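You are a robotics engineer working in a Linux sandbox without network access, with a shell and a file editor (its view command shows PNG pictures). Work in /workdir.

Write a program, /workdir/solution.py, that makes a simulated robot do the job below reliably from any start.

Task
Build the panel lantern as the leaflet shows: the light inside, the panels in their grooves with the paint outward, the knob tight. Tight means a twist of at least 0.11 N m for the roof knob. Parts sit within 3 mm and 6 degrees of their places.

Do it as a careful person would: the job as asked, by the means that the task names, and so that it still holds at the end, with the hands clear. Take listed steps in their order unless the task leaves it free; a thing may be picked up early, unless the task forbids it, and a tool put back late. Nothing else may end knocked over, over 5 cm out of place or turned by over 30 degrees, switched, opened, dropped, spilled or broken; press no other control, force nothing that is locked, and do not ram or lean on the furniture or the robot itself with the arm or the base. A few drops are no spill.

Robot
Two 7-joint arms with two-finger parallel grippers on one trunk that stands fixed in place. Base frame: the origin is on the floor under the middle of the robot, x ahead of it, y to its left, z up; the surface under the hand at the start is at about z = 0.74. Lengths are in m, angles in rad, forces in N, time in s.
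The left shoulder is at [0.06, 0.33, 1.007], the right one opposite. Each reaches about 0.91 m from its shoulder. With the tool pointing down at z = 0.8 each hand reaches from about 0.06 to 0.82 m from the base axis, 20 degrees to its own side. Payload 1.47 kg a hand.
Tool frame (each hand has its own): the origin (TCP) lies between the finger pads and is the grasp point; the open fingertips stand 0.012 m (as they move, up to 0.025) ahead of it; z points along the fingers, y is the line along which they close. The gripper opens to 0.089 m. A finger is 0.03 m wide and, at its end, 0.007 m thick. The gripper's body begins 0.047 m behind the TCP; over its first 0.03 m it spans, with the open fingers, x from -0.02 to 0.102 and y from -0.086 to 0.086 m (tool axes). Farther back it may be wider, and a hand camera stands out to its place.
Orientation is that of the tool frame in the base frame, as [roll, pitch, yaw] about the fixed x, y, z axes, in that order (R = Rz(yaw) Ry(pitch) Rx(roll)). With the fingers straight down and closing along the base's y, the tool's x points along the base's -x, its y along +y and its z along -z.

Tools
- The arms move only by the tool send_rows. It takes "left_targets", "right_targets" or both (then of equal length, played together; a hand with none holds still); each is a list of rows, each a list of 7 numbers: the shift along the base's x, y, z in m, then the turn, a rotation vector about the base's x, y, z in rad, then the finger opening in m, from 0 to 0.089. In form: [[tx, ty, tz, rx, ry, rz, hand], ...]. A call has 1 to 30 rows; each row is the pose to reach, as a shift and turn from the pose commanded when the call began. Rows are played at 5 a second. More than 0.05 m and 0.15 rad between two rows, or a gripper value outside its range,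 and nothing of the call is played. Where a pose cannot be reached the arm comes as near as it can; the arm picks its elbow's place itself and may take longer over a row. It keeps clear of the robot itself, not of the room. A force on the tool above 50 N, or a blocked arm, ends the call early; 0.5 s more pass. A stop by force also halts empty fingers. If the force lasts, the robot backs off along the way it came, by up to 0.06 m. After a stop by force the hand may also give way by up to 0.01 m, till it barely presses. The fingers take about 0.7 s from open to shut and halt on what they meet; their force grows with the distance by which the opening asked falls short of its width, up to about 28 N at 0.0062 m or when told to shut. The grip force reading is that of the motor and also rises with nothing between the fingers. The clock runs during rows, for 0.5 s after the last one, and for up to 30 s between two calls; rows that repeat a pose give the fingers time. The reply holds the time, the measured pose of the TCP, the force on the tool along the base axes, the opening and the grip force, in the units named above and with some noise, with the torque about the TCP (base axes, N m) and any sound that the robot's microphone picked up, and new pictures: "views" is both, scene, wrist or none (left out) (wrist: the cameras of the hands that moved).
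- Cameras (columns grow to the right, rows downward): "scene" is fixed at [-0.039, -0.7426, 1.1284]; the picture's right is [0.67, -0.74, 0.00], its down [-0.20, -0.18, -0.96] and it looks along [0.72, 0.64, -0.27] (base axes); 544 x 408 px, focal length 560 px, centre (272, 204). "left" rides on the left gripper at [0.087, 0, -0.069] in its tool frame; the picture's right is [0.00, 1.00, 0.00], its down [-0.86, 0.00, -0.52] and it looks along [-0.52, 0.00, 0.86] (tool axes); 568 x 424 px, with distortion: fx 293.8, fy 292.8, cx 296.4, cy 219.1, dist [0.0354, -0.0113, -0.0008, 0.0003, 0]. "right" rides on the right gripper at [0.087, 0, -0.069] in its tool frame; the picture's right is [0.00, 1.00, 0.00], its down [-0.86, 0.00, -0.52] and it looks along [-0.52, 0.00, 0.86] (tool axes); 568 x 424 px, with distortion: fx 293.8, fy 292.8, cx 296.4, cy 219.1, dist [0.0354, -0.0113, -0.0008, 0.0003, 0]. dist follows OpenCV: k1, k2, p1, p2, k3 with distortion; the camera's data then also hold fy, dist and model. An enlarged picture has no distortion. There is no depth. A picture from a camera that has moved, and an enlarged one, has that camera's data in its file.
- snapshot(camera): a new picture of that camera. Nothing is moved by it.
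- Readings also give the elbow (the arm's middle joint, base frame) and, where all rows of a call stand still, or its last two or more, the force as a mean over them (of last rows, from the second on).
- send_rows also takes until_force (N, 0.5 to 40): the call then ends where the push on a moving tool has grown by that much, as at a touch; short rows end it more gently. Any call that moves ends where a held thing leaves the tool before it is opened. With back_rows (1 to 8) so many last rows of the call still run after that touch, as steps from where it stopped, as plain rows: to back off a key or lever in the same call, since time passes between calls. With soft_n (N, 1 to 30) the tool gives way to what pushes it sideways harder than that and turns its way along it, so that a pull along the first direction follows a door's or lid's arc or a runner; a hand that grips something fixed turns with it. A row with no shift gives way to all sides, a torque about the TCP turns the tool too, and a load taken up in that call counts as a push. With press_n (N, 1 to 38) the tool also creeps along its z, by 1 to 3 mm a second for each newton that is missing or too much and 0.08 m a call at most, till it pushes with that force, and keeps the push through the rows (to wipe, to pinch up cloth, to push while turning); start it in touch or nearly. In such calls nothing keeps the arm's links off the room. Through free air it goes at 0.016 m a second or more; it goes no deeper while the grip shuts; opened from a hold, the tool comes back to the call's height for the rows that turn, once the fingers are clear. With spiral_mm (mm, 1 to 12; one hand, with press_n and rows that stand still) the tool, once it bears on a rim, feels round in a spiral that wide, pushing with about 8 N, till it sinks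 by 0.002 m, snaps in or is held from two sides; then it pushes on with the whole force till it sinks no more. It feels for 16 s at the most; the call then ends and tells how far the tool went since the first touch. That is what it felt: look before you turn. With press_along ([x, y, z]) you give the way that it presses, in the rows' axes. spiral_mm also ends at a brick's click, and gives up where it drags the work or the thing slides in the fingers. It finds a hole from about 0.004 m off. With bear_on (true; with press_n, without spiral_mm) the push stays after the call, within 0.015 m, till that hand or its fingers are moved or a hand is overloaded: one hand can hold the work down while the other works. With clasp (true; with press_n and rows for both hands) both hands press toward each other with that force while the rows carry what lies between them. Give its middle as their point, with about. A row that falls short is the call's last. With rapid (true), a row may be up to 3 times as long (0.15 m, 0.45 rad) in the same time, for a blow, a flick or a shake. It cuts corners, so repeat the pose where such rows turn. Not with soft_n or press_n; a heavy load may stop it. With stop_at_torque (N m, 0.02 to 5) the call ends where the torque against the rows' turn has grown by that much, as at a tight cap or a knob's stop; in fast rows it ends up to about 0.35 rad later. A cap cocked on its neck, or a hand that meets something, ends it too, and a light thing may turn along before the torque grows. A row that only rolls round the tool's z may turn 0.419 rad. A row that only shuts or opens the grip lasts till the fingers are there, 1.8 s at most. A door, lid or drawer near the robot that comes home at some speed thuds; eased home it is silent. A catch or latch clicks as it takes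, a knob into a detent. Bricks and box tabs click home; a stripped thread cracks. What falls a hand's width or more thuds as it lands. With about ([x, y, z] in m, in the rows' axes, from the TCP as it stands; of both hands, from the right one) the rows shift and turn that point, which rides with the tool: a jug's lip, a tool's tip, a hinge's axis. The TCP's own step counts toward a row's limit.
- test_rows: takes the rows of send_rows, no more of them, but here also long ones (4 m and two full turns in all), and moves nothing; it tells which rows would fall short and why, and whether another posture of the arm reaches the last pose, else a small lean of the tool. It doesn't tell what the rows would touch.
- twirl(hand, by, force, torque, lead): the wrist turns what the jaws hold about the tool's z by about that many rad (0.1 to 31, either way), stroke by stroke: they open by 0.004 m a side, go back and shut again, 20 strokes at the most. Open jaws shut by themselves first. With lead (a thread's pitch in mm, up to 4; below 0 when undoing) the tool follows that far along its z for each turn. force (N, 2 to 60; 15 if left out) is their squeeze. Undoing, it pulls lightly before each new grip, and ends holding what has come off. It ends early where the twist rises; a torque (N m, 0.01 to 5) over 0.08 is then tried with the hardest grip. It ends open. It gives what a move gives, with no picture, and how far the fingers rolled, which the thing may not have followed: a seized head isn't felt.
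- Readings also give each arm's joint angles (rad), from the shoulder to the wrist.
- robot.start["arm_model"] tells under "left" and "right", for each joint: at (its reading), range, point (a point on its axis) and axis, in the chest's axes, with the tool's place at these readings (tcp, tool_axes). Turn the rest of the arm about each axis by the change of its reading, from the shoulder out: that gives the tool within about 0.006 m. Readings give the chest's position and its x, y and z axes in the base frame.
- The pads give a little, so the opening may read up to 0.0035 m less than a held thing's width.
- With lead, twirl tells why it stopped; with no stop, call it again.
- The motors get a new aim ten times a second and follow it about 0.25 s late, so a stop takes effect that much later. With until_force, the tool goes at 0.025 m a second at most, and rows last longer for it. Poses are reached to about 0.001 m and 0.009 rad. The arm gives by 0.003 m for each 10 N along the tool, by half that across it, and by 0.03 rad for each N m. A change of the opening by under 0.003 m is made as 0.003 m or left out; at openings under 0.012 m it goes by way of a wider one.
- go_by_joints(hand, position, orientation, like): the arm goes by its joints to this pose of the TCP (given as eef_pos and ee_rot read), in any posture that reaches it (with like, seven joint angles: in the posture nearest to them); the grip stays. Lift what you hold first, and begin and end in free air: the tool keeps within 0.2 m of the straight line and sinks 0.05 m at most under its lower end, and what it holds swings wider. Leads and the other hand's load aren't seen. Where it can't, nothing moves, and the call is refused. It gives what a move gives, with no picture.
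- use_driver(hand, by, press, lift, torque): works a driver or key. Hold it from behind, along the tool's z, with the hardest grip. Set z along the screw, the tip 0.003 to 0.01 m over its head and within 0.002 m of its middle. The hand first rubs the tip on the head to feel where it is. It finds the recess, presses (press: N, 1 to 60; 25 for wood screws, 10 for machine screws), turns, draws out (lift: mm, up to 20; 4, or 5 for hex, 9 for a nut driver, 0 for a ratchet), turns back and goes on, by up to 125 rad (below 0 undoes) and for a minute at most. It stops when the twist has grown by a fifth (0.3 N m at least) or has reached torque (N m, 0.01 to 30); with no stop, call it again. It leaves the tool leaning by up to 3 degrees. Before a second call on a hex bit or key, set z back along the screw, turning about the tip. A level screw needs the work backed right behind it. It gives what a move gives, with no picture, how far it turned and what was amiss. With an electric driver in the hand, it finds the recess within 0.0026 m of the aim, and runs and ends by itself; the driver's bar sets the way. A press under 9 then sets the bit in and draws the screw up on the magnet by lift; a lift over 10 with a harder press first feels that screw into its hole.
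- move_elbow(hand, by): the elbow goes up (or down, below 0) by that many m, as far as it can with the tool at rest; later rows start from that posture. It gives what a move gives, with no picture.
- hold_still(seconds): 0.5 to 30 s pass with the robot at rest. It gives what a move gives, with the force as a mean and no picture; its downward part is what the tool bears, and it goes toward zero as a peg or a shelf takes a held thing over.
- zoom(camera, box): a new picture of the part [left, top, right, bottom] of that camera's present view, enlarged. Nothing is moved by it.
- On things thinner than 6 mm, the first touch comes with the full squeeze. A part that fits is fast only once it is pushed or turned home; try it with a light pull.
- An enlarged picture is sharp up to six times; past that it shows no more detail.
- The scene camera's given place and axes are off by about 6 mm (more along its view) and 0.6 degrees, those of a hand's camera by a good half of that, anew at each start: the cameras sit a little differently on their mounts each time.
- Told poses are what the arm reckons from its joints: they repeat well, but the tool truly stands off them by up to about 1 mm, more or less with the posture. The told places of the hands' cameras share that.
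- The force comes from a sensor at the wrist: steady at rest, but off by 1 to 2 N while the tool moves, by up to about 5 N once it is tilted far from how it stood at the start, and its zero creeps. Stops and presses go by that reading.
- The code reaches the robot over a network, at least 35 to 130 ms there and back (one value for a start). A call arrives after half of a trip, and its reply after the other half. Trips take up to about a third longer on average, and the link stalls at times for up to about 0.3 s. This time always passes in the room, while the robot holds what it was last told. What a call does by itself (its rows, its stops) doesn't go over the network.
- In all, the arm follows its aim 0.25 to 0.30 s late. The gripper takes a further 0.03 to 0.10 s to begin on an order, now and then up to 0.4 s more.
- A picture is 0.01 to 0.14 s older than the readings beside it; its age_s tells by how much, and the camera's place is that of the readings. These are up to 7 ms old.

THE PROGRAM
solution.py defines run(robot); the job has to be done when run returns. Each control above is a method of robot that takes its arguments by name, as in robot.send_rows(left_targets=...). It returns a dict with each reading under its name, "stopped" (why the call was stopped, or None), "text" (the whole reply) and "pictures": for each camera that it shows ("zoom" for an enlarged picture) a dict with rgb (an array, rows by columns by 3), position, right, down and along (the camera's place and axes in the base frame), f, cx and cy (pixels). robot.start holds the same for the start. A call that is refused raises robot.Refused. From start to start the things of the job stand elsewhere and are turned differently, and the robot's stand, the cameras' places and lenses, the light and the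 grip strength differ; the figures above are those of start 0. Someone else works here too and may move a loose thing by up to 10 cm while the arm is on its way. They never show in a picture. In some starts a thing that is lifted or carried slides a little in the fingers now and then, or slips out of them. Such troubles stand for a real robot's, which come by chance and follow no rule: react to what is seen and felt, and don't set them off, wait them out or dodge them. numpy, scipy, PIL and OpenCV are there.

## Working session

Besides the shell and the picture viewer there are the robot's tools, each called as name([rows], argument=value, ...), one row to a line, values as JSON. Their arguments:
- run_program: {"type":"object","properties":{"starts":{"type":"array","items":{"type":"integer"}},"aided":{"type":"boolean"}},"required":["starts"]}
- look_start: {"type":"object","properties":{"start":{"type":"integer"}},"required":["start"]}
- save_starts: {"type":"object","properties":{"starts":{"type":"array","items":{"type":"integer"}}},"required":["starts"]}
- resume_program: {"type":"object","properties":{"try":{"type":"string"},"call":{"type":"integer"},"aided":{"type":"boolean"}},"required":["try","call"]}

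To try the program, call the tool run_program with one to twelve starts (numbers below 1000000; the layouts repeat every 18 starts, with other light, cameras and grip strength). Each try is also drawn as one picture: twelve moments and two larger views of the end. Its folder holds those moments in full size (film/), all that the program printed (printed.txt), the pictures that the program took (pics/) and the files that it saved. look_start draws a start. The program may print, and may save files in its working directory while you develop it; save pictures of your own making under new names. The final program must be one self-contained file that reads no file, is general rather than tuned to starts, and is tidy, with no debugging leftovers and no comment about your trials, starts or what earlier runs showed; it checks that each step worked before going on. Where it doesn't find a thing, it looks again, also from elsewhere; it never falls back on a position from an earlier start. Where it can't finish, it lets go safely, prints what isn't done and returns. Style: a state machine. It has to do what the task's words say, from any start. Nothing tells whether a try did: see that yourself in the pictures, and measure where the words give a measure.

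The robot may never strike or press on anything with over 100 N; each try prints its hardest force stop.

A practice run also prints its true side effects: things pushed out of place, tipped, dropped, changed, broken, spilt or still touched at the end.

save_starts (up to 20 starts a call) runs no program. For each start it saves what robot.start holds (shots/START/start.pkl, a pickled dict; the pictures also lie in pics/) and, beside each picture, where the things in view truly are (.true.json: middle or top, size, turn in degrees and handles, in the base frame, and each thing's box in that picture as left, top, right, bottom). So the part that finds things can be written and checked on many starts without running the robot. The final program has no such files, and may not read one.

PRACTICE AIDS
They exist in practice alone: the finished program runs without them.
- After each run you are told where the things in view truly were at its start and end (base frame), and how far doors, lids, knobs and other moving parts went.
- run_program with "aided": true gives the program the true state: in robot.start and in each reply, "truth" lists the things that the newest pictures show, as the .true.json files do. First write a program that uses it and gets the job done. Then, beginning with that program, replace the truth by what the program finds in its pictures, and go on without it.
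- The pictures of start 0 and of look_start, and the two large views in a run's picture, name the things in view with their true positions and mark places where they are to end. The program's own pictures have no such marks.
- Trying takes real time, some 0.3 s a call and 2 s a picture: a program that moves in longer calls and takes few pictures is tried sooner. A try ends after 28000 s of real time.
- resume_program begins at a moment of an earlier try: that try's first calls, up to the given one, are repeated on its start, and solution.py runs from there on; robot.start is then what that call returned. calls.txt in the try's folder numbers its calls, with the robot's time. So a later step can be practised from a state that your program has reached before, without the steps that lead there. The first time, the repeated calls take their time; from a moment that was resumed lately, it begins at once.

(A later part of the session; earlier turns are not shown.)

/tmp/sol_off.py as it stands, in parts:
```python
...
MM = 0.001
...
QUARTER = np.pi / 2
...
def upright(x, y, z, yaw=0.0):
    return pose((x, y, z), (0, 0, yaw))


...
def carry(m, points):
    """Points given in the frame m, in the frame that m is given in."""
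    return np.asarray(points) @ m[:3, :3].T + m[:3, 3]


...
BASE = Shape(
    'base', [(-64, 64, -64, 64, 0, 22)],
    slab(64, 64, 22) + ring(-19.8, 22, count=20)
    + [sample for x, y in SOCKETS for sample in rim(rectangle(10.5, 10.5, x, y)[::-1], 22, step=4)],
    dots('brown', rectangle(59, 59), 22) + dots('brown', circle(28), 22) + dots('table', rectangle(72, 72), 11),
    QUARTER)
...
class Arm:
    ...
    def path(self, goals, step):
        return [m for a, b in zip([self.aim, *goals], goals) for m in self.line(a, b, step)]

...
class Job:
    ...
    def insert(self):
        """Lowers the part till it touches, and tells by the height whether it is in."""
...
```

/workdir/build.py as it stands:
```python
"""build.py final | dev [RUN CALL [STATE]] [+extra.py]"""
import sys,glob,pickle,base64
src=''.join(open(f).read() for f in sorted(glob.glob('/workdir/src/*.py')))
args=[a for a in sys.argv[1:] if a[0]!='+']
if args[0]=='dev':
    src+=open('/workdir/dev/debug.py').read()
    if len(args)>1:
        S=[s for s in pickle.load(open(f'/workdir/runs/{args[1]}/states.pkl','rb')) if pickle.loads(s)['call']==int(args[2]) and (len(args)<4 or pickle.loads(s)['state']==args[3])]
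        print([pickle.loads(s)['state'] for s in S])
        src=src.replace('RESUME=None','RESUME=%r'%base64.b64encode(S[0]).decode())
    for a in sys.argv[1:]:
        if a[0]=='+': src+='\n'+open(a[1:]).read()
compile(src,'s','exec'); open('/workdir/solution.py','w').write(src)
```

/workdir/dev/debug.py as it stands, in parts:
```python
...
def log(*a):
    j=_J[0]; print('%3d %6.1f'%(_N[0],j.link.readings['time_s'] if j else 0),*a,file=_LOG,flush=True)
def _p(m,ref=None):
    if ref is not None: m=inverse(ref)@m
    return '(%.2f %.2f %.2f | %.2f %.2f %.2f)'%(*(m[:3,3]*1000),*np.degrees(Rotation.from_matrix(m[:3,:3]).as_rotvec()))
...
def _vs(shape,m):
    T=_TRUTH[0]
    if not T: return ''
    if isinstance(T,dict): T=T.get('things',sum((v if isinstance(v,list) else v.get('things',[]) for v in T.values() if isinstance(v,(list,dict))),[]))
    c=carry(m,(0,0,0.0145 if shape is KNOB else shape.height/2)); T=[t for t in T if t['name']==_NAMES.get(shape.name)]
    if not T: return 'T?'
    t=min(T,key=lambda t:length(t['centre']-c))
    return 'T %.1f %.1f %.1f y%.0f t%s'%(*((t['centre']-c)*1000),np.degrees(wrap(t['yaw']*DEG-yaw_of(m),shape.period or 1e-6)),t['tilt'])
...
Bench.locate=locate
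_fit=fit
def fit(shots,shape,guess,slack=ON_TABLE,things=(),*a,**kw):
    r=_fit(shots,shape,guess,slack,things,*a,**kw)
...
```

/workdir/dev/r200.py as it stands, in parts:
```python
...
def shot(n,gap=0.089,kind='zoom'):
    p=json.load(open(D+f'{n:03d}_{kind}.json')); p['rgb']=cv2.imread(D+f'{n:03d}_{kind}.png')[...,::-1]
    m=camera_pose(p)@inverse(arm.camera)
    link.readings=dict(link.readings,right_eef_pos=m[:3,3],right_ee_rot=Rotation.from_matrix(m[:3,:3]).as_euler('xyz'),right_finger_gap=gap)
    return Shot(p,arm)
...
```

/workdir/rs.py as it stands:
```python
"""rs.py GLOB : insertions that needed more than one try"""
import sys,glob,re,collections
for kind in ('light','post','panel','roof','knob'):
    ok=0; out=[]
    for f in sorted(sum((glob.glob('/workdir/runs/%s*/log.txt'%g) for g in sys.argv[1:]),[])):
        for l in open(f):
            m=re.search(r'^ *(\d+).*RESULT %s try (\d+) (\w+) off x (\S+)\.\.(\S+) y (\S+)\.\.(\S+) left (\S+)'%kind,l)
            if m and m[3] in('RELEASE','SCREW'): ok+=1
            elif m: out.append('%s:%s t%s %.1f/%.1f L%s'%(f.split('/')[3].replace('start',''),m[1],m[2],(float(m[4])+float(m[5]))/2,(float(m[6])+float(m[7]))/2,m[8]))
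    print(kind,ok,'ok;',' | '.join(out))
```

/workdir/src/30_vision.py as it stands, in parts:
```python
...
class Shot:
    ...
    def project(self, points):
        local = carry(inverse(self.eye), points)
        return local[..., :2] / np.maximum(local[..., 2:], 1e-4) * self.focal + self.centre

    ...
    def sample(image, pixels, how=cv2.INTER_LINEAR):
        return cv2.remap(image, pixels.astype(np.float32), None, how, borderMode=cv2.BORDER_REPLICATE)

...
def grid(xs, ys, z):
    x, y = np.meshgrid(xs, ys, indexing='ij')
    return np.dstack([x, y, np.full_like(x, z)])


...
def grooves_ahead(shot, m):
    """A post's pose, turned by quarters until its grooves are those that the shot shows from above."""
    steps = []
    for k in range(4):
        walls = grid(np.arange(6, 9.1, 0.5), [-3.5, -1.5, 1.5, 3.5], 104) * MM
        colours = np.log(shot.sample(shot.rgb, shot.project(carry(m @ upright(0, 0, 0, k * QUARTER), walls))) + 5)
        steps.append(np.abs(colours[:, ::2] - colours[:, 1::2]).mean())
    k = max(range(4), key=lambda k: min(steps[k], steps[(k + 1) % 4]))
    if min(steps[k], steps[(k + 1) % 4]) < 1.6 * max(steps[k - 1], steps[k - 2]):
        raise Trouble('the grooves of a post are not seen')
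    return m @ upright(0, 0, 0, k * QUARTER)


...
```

View /tmp/p.png

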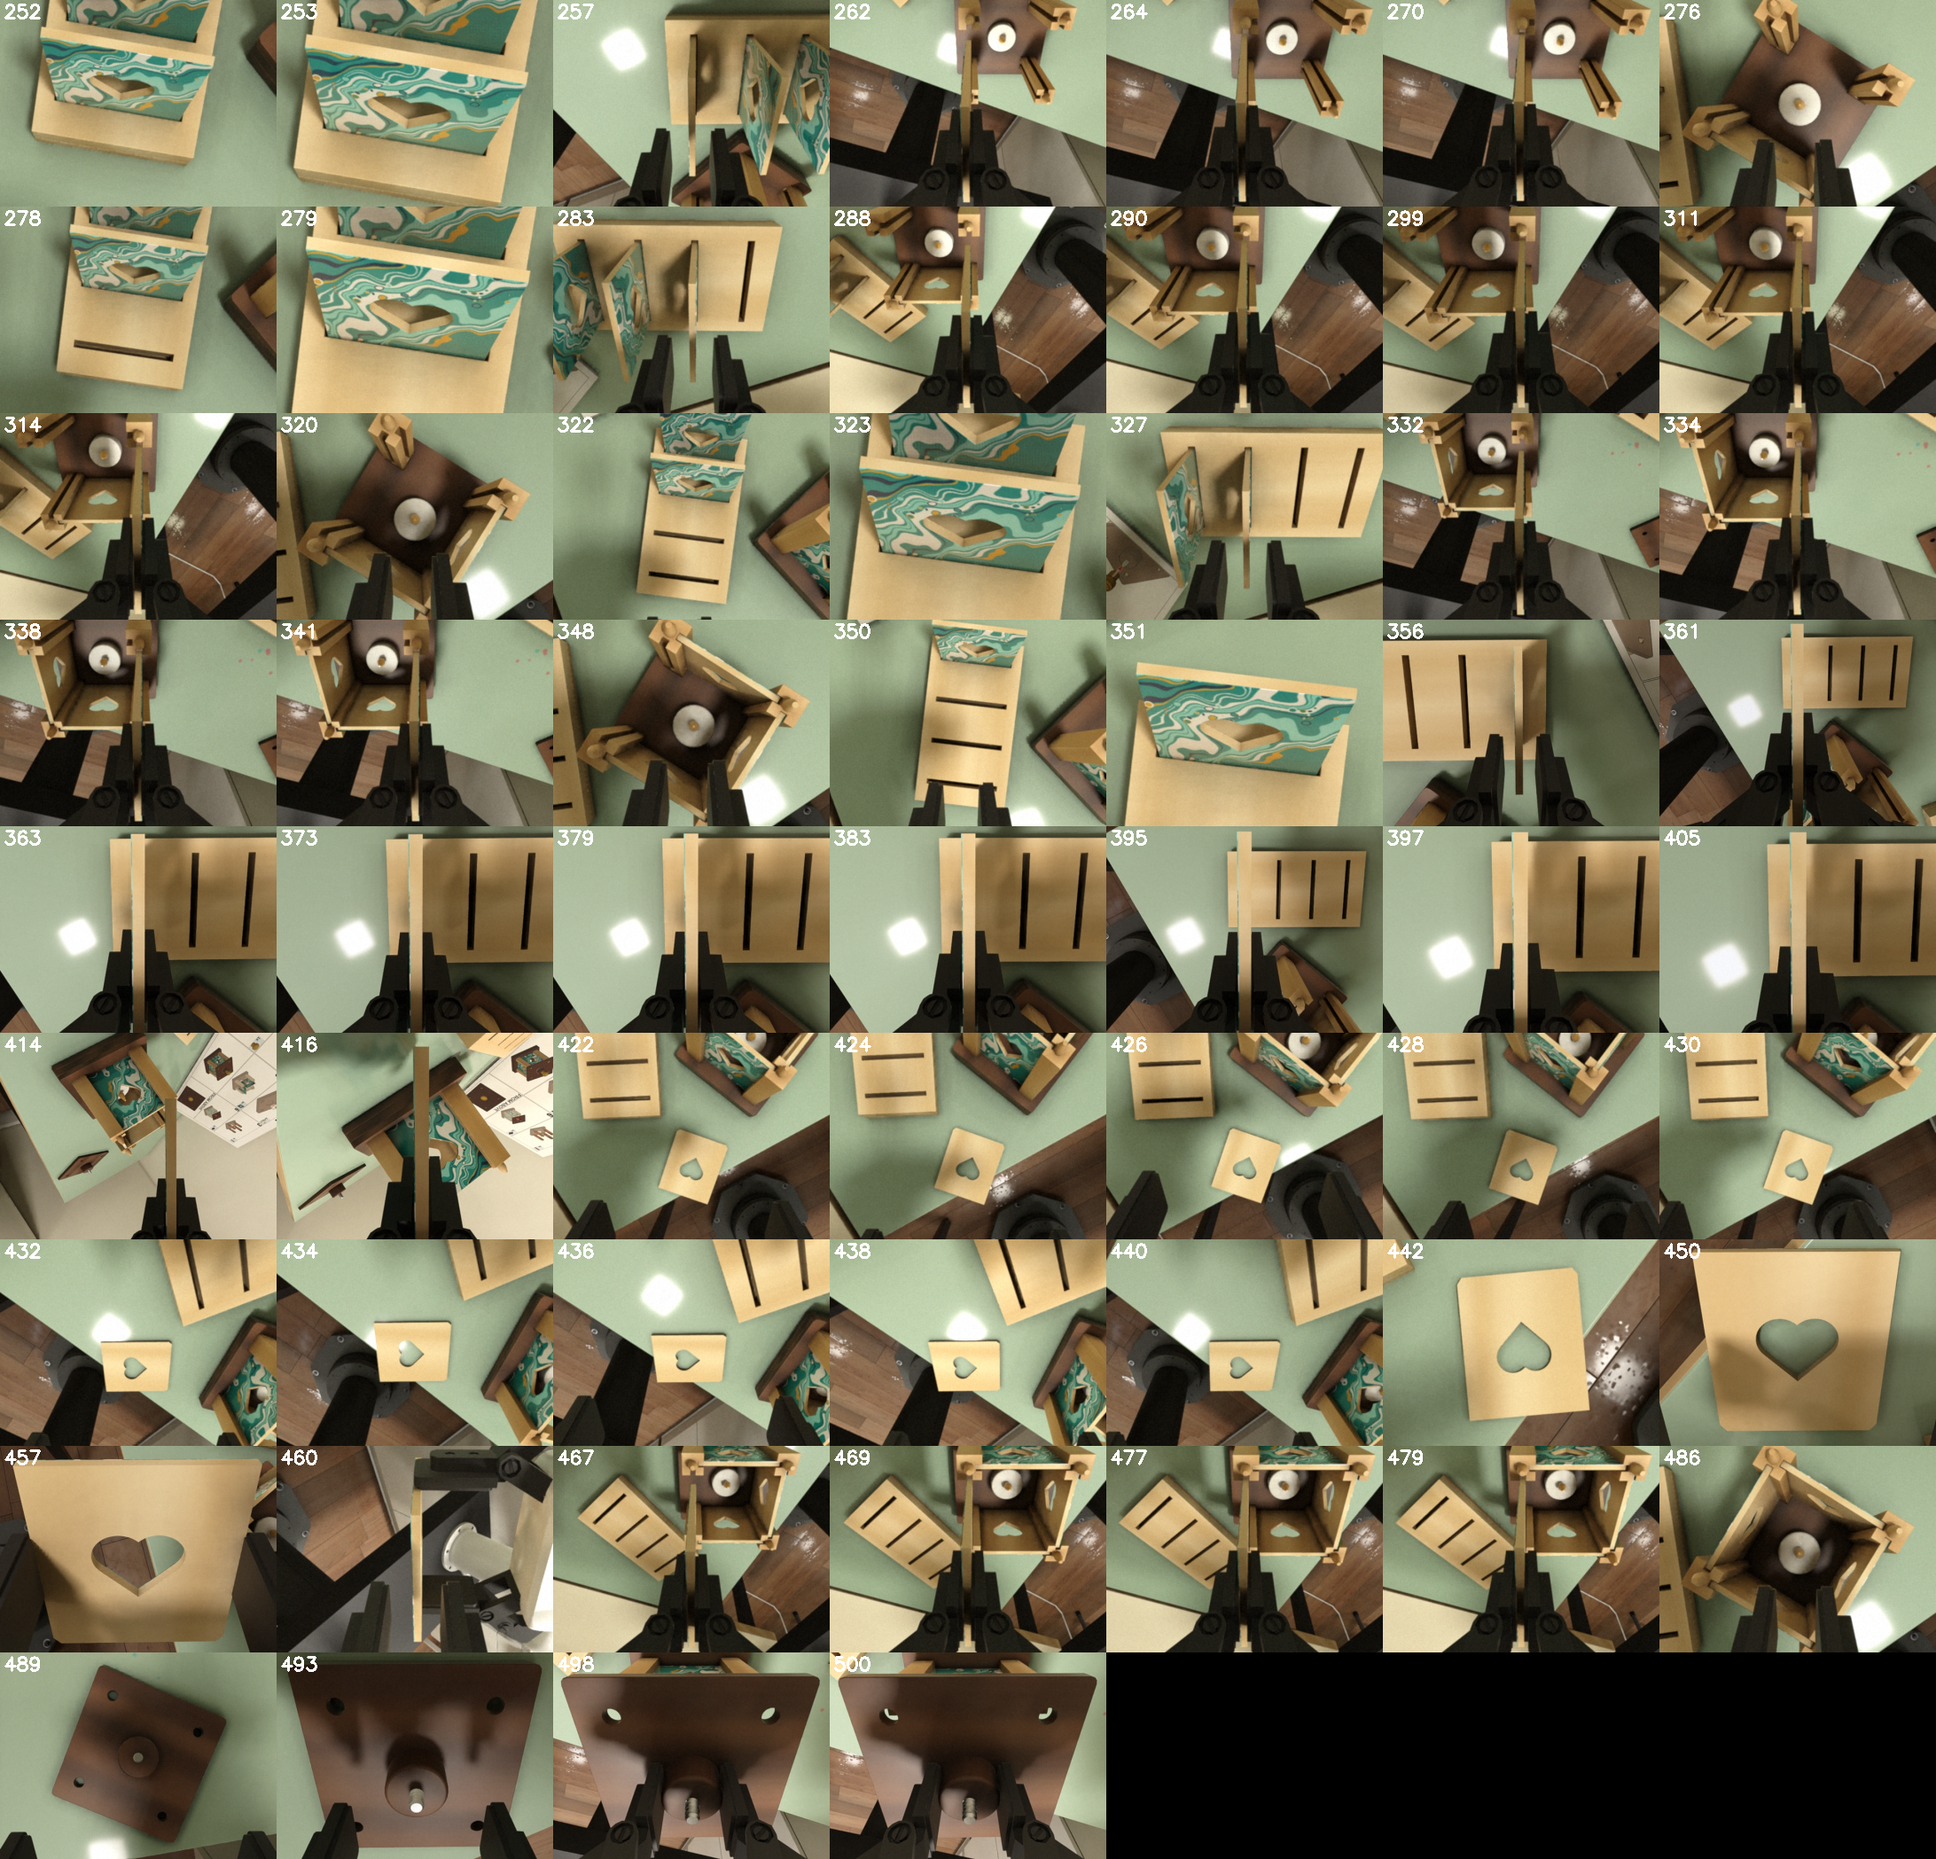

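```bash
cd /workdir; cat > dev/e27.py <<'E'
import sys; sys.path.insert(0,'dev'); from ed import *
sub(V,"""        walls = grid(np.arange(6, 9.1, 0.5), [-3.5, -1.5, 1.5, 3.5], 104) * MM
        colours = np.log(shot.sample(shot.rgb, shot.project(carry(m @ upright(0, 0, 0, k * QUARTER), walls))) + 5)
        steps.append(np.abs(colours[:, ::2] - colours[:, 1::2]).mean())
""","""        patch = carry(m @ upright(0, 0, 0, k * QUARTER), grid(np.arange(5.5, 9.1, 0.5), np.arange(-4, 5), 104) * MM)
        steps.append(np.abs(np.diff(np.log(shot.sample(shot.rgb, shot.project(patch)) + 5), axis=1)).mean())
""")
sub(D,"_fit=fit\n","""_rc=reconcile
def reconcile(s,m):
    r=_rc(s,m); log('    mount',len(s),_p(r[0]),_vs(BASE,r[1])); return r
_fit=fit
""")
E
python3 dev/e27.py; grep -n "def grid" -A3 src/30_vision.py; python3 -c "
import numpy as np; print(np.meshgrid(np.arange(5.5,9.1,.5),np.arange(-4,5),indexing='ij')[0].dtype)"; python3 build.py dev; cp -r src /tmp/src_bak10
```

```text
112:def grid(xs, ys, z):
113-    x, y = np.meshgrid(xs, ys, indexing='ij')
114-    return np.dstack([x, y, np.full_like(x, z)])
115-
float64
```

run_program(starts=[246,244,241,240], aided=true)

```text
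start 246: the program ran to its end; ended at 862 s after 400 calls; force stops 0; side effects: none; picture: runs/047_start246/film.png
truly, at the start (base frame, m): lantern base middle [0.651, -0.071, 0.751], turned -82.0 degrees; battery tea light middle [0.524, 0.01, 0.758], turned -82.0 degrees; grooved post middle [0.721, -0.196, 0.806], turned -93.0 degrees; grooved post middle [0.718, -0.256, 0.806], turned 87.0 degrees; grooved post middle [0.781, -0.199, 0.806], turned -3.0 degrees; grooved post middle [0.778, -0.259, 0.806], turned 177.0 degrees; poured panel middle [0.612, 0.136, 0.792], turned -117.0 degrees; poured panel middle [0.655, 0.115, 0.792], turned -117.0 degrees; poured panel middle [0.693, 0.096, 0.792], turned -117.0 degrees; poured panel middle [0.735, 0.075, 0.792], turned -117.0 degrees; lantern roof middle [0.559, -0.419, 0.76], turned -123.0 degrees; roof knob middle [0.743, -0.412, 0.754], turned -36.0 degrees; post block middle [0.75, -0.228, 0.752], turned -93.0 degrees; slotted block middle [0.674, 0.106, 0.751], turned -117.0 degrees
truly, at the end (base frame, m): lantern base middle [0.59, -0.038, 0.751], turned -74.0 degrees; battery tea light middle [0.589, -0.037, 0.774], turned -155.0 degrees; grooved post middle [0.537, -0.008, 0.806], turned -73.0 degrees; grooved post middle [0.62, 0.015, 0.806], turned -164.0 degrees; grooved post middle [0.643, -0.067, 0.806], turned 105.0 degrees; grooved post middle [0.56, -0.091, 0.806], turned 16.0 degrees; poured panel middle [0.579, 0.004, 0.806], turned -164.0 degrees; poured panel middle [0.549, -0.05, 0.806], turned -74.0 degrees; poured panel middle [0.602, -0.079, 0.806], turned 16.0 degrees; poured panel middle [0.632, -0.026, 0.806], turned 106.0 degrees; lantern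 roof middle [0.59, -0.038, 0.872], turned -74.0 degrees; roof knob middle [0.59, -0.038, 0.895], turned -19.0 degrees
ALIGN: the right hand lost what it held
The lantern is built.

start 244: the program ran to its end; ended at 764 s after 359 calls; force stops 0; side effects: none; picture: runs/047_start244/film.png
truly, at the start (base frame, m): lantern base middle [0.652, -0.023, 0.751], turned -109.0 degrees; battery tea light middle [0.478, 0.125, 0.758], turned -147.0 degrees; grooved post middle [0.66, -0.208, 0.806], turned -85.0 degrees; grooved post middle [0.665, -0.268, 0.806], turned 95.0 degrees; grooved post middle [0.72, -0.203, 0.806], turned 5.0 degrees; grooved post middle [0.725, -0.263, 0.806], turned -175.0 degrees; poured panel middle [0.595, 0.15, 0.792], turned -98.0 degrees; poured panel middle [0.642, 0.143, 0.792], turned -98.0 degrees; poured panel middle [0.685, 0.137, 0.792], turned -98.0 degrees; poured panel middle [0.731, 0.13, 0.792], turned -98.0 degrees; lantern roof middle [0.521, -0.246, 0.76], turned 16.0 degrees; roof knob middle [0.753, -0.35, 0.754], turned 25.0 degrees; slotted block middle [0.663, 0.14, 0.751], turned -98.0 degrees
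truly, at the end (base frame, m): lantern base middle [0.598, 0.004, 0.751], turned -121.0 degrees; battery tea light middle [0.598, 0.004, 0.774], turned -147.0 degrees; grooved post middle [0.583, 0.063, 0.806], turned -121.0 degrees; grooved post middle [0.657, 0.019, 0.806], turned 150.0 degrees; grooved post middle [0.613, -0.055, 0.806], turned 60.0 degrees; grooved post middle [0.539, -0.011, 0.806], turned -30.0 degrees; poured panel middle [0.621, 0.041, 0.806], turned 149.0 degrees; poured panel middle [0.561, 0.026, 0.806], turned -121.0 degrees; poured panel middle [0.576, -0.033, 0.806], turned -31.0 degrees; poured panel middle [0.635, -0.019, 0.806], turned 59.0 degrees; lantern roof middle [0.598, 0.004, 0.872], turned 60.0 degrees; roof knob middle [0.598, 0.004, 0.895], turned 54.0 degrees
PICK: the knob is not where it was
The lantern is built.

start 241: the program ran to its end; ended at 768 s after 385 calls; force stops 0; side effects: none; picture: runs/047_start241/film.png
truly, at the start (base frame, m): lantern base middle [0.681, -0.02, 0.751], turned 11.0 degrees; battery tea light middle [0.507, 0.061, 0.758], turned 95.0 degrees; grooved post middle [0.673, -0.19, 0.806], turned -90.0 degrees; grooved post middle [0.673, -0.25, 0.806], turned 90.0 degrees; grooved post middle [0.733, -0.19, 0.806], turned 0.0 degrees; grooved post middle [0.733, -0.25, 0.806], turned -180.0 degrees; poured panel middle [0.549, 0.215, 0.792], turned -117.0 degrees; poured panel middle [0.591, 0.193, 0.792], turned -117.0 degrees; poured panel middle [0.629, 0.174, 0.792], turned -117.0 degrees; poured panel middle [0.671, 0.152, 0.792], turned -117.0 degrees; lantern roof middle [0.527, -0.326, 0.76], turned 132.0 degrees; roof knob middle [0.603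, -0.154, 0.754], turned -156.0 degrees; slotted block middle [0.61, 0.184, 0.751], turned -117.0 degrees
truly, at the end (base frame, m): lantern base middle [0.619, 0.004, 0.751], turned 20.0 degrees; battery tea light middle [0.618, 0.004, 0.774], turned 85.0 degrees; grooved post middle [0.564, 0.029, 0.806], turned -70.0 degrees; grooved post middle [0.645, 0.059, 0.806], turned -160.0 degrees; grooved post middle [0.674, -0.022, 0.806], turned 110.0 degrees; grooved post middle [0.593, -0.052, 0.806], turned 20.0 degrees; poured panel middle [0.604, 0.044, 0.806], turned -160.0 degrees; poured panel middle [0.578, -0.011, 0.806], turned -70.0 degrees; poured panel middle [0.633, -0.037, 0.806], turned 20.0 degrees; poured panel middle [0.659, 0.018, 0.806], turned 110.0 degrees; lantern roof middle [0.619, 0.003, 0.872], turned 110.0 degrees; roof knob middle [0.619, 0.003, 0.895], turned -166.0 degrees
The lantern is built.

start 240: the program ran to its end; ended at 815 s after 406 calls; force stops 0; side effects: none; picture: runs/047_start240/film.png
truly, at the start (base frame, m): lantern base middle [0.605, -0.035, 0.751], turned -99.0 degrees; battery tea light middle [0.466, 0.024, 0.758], turned -72.0 degrees; grooved post middle [0.699, -0.201, 0.806], turned -109.0 degrees; grooved post middle [0.679, -0.258, 0.806], turned 71.0 degrees; grooved post middle [0.755, -0.22, 0.806], turned -19.0 degrees; grooved post middle [0.736, -0.277, 0.806], turned 161.0 degrees; poured panel middle [0.527, 0.148, 0.792], turned -72.0 degrees; poured panel middle [0.572, 0.163, 0.792], turned -72.0 degrees; poured panel middle [0.613, 0.176, 0.792], turned -72.0 degrees; poured panel middle [0.657, 0.191, 0.792], turned -72.0 degrees; lantern roof middle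 [0.546, -0.288, 0.76], turned 62.0 degrees; roof knob middle [0.721, -0.083, 0.754], turned -58.0 degrees; slotted block middle [0.592, 0.169, 0.751], turned -72.0 degrees; post block middle [0.717, -0.239, 0.752], turned -109.0 degrees
truly, at the end (base frame, m): lantern base middle [0.587, -0.021, 0.751], turned -104.0 degrees; battery tea light middle [0.586, -0.02, 0.774], turned -86.0 degrees; grooved post middle [0.556, 0.031, 0.806], turned -104.0 degrees; grooved post middle [0.639, 0.011, 0.806], turned 166.0 degrees; grooved post middle [0.618, -0.073, 0.806], turned 76.0 degrees; grooved post middle [0.535, -0.052, 0.806], turned -14.0 degrees; poured panel middle [0.597, 0.021, 0.806], turned 166.0 degrees; poured panel middle [0.545, -0.01, 0.806], turned -105.0 degrees; poured panel middle [0.576, -0.062, 0.806], turned -14.0 degrees; poured panel middle [0.629, -0.031, 0.806], turned 76.0 degrees; lantern roof middle [0.587, -0.02, 0.872], turned 77.0 degrees; roof knob middle [0.587, -0.02, 0.895], turned -71.0 degrees
The lantern is built.
```

```bash
cd /workdir; python3 rs.py 047 | head -60; ls runs | tail; wc -l src/*.py
```

```text
light 5 ok; 
post 15 ok; 047_240:162 t1 -0.1/-0.3 L14.7 | 047_240:174 t2 -0.3/-0.0 L12.6 | 047_241:75 t1 -0.2/-0.1 L12.6
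panel 17 ok; 
roof 4 ok; 
knob 4 ok; 
045_start244
045_start245
045_start246
045_start247
046_start240
046_start241
047_start240
047_start241
047_start244
047_start246
   188 src/10_geometry.py
   250 src/20_shapes.py
   291 src/30_vision.py
    96 src/35_stereo.py
   228 src/40_arm.py
   151 src/50_bench.py
   352 src/60_plan.py
   658 src/70_job.py
  2214 total
```

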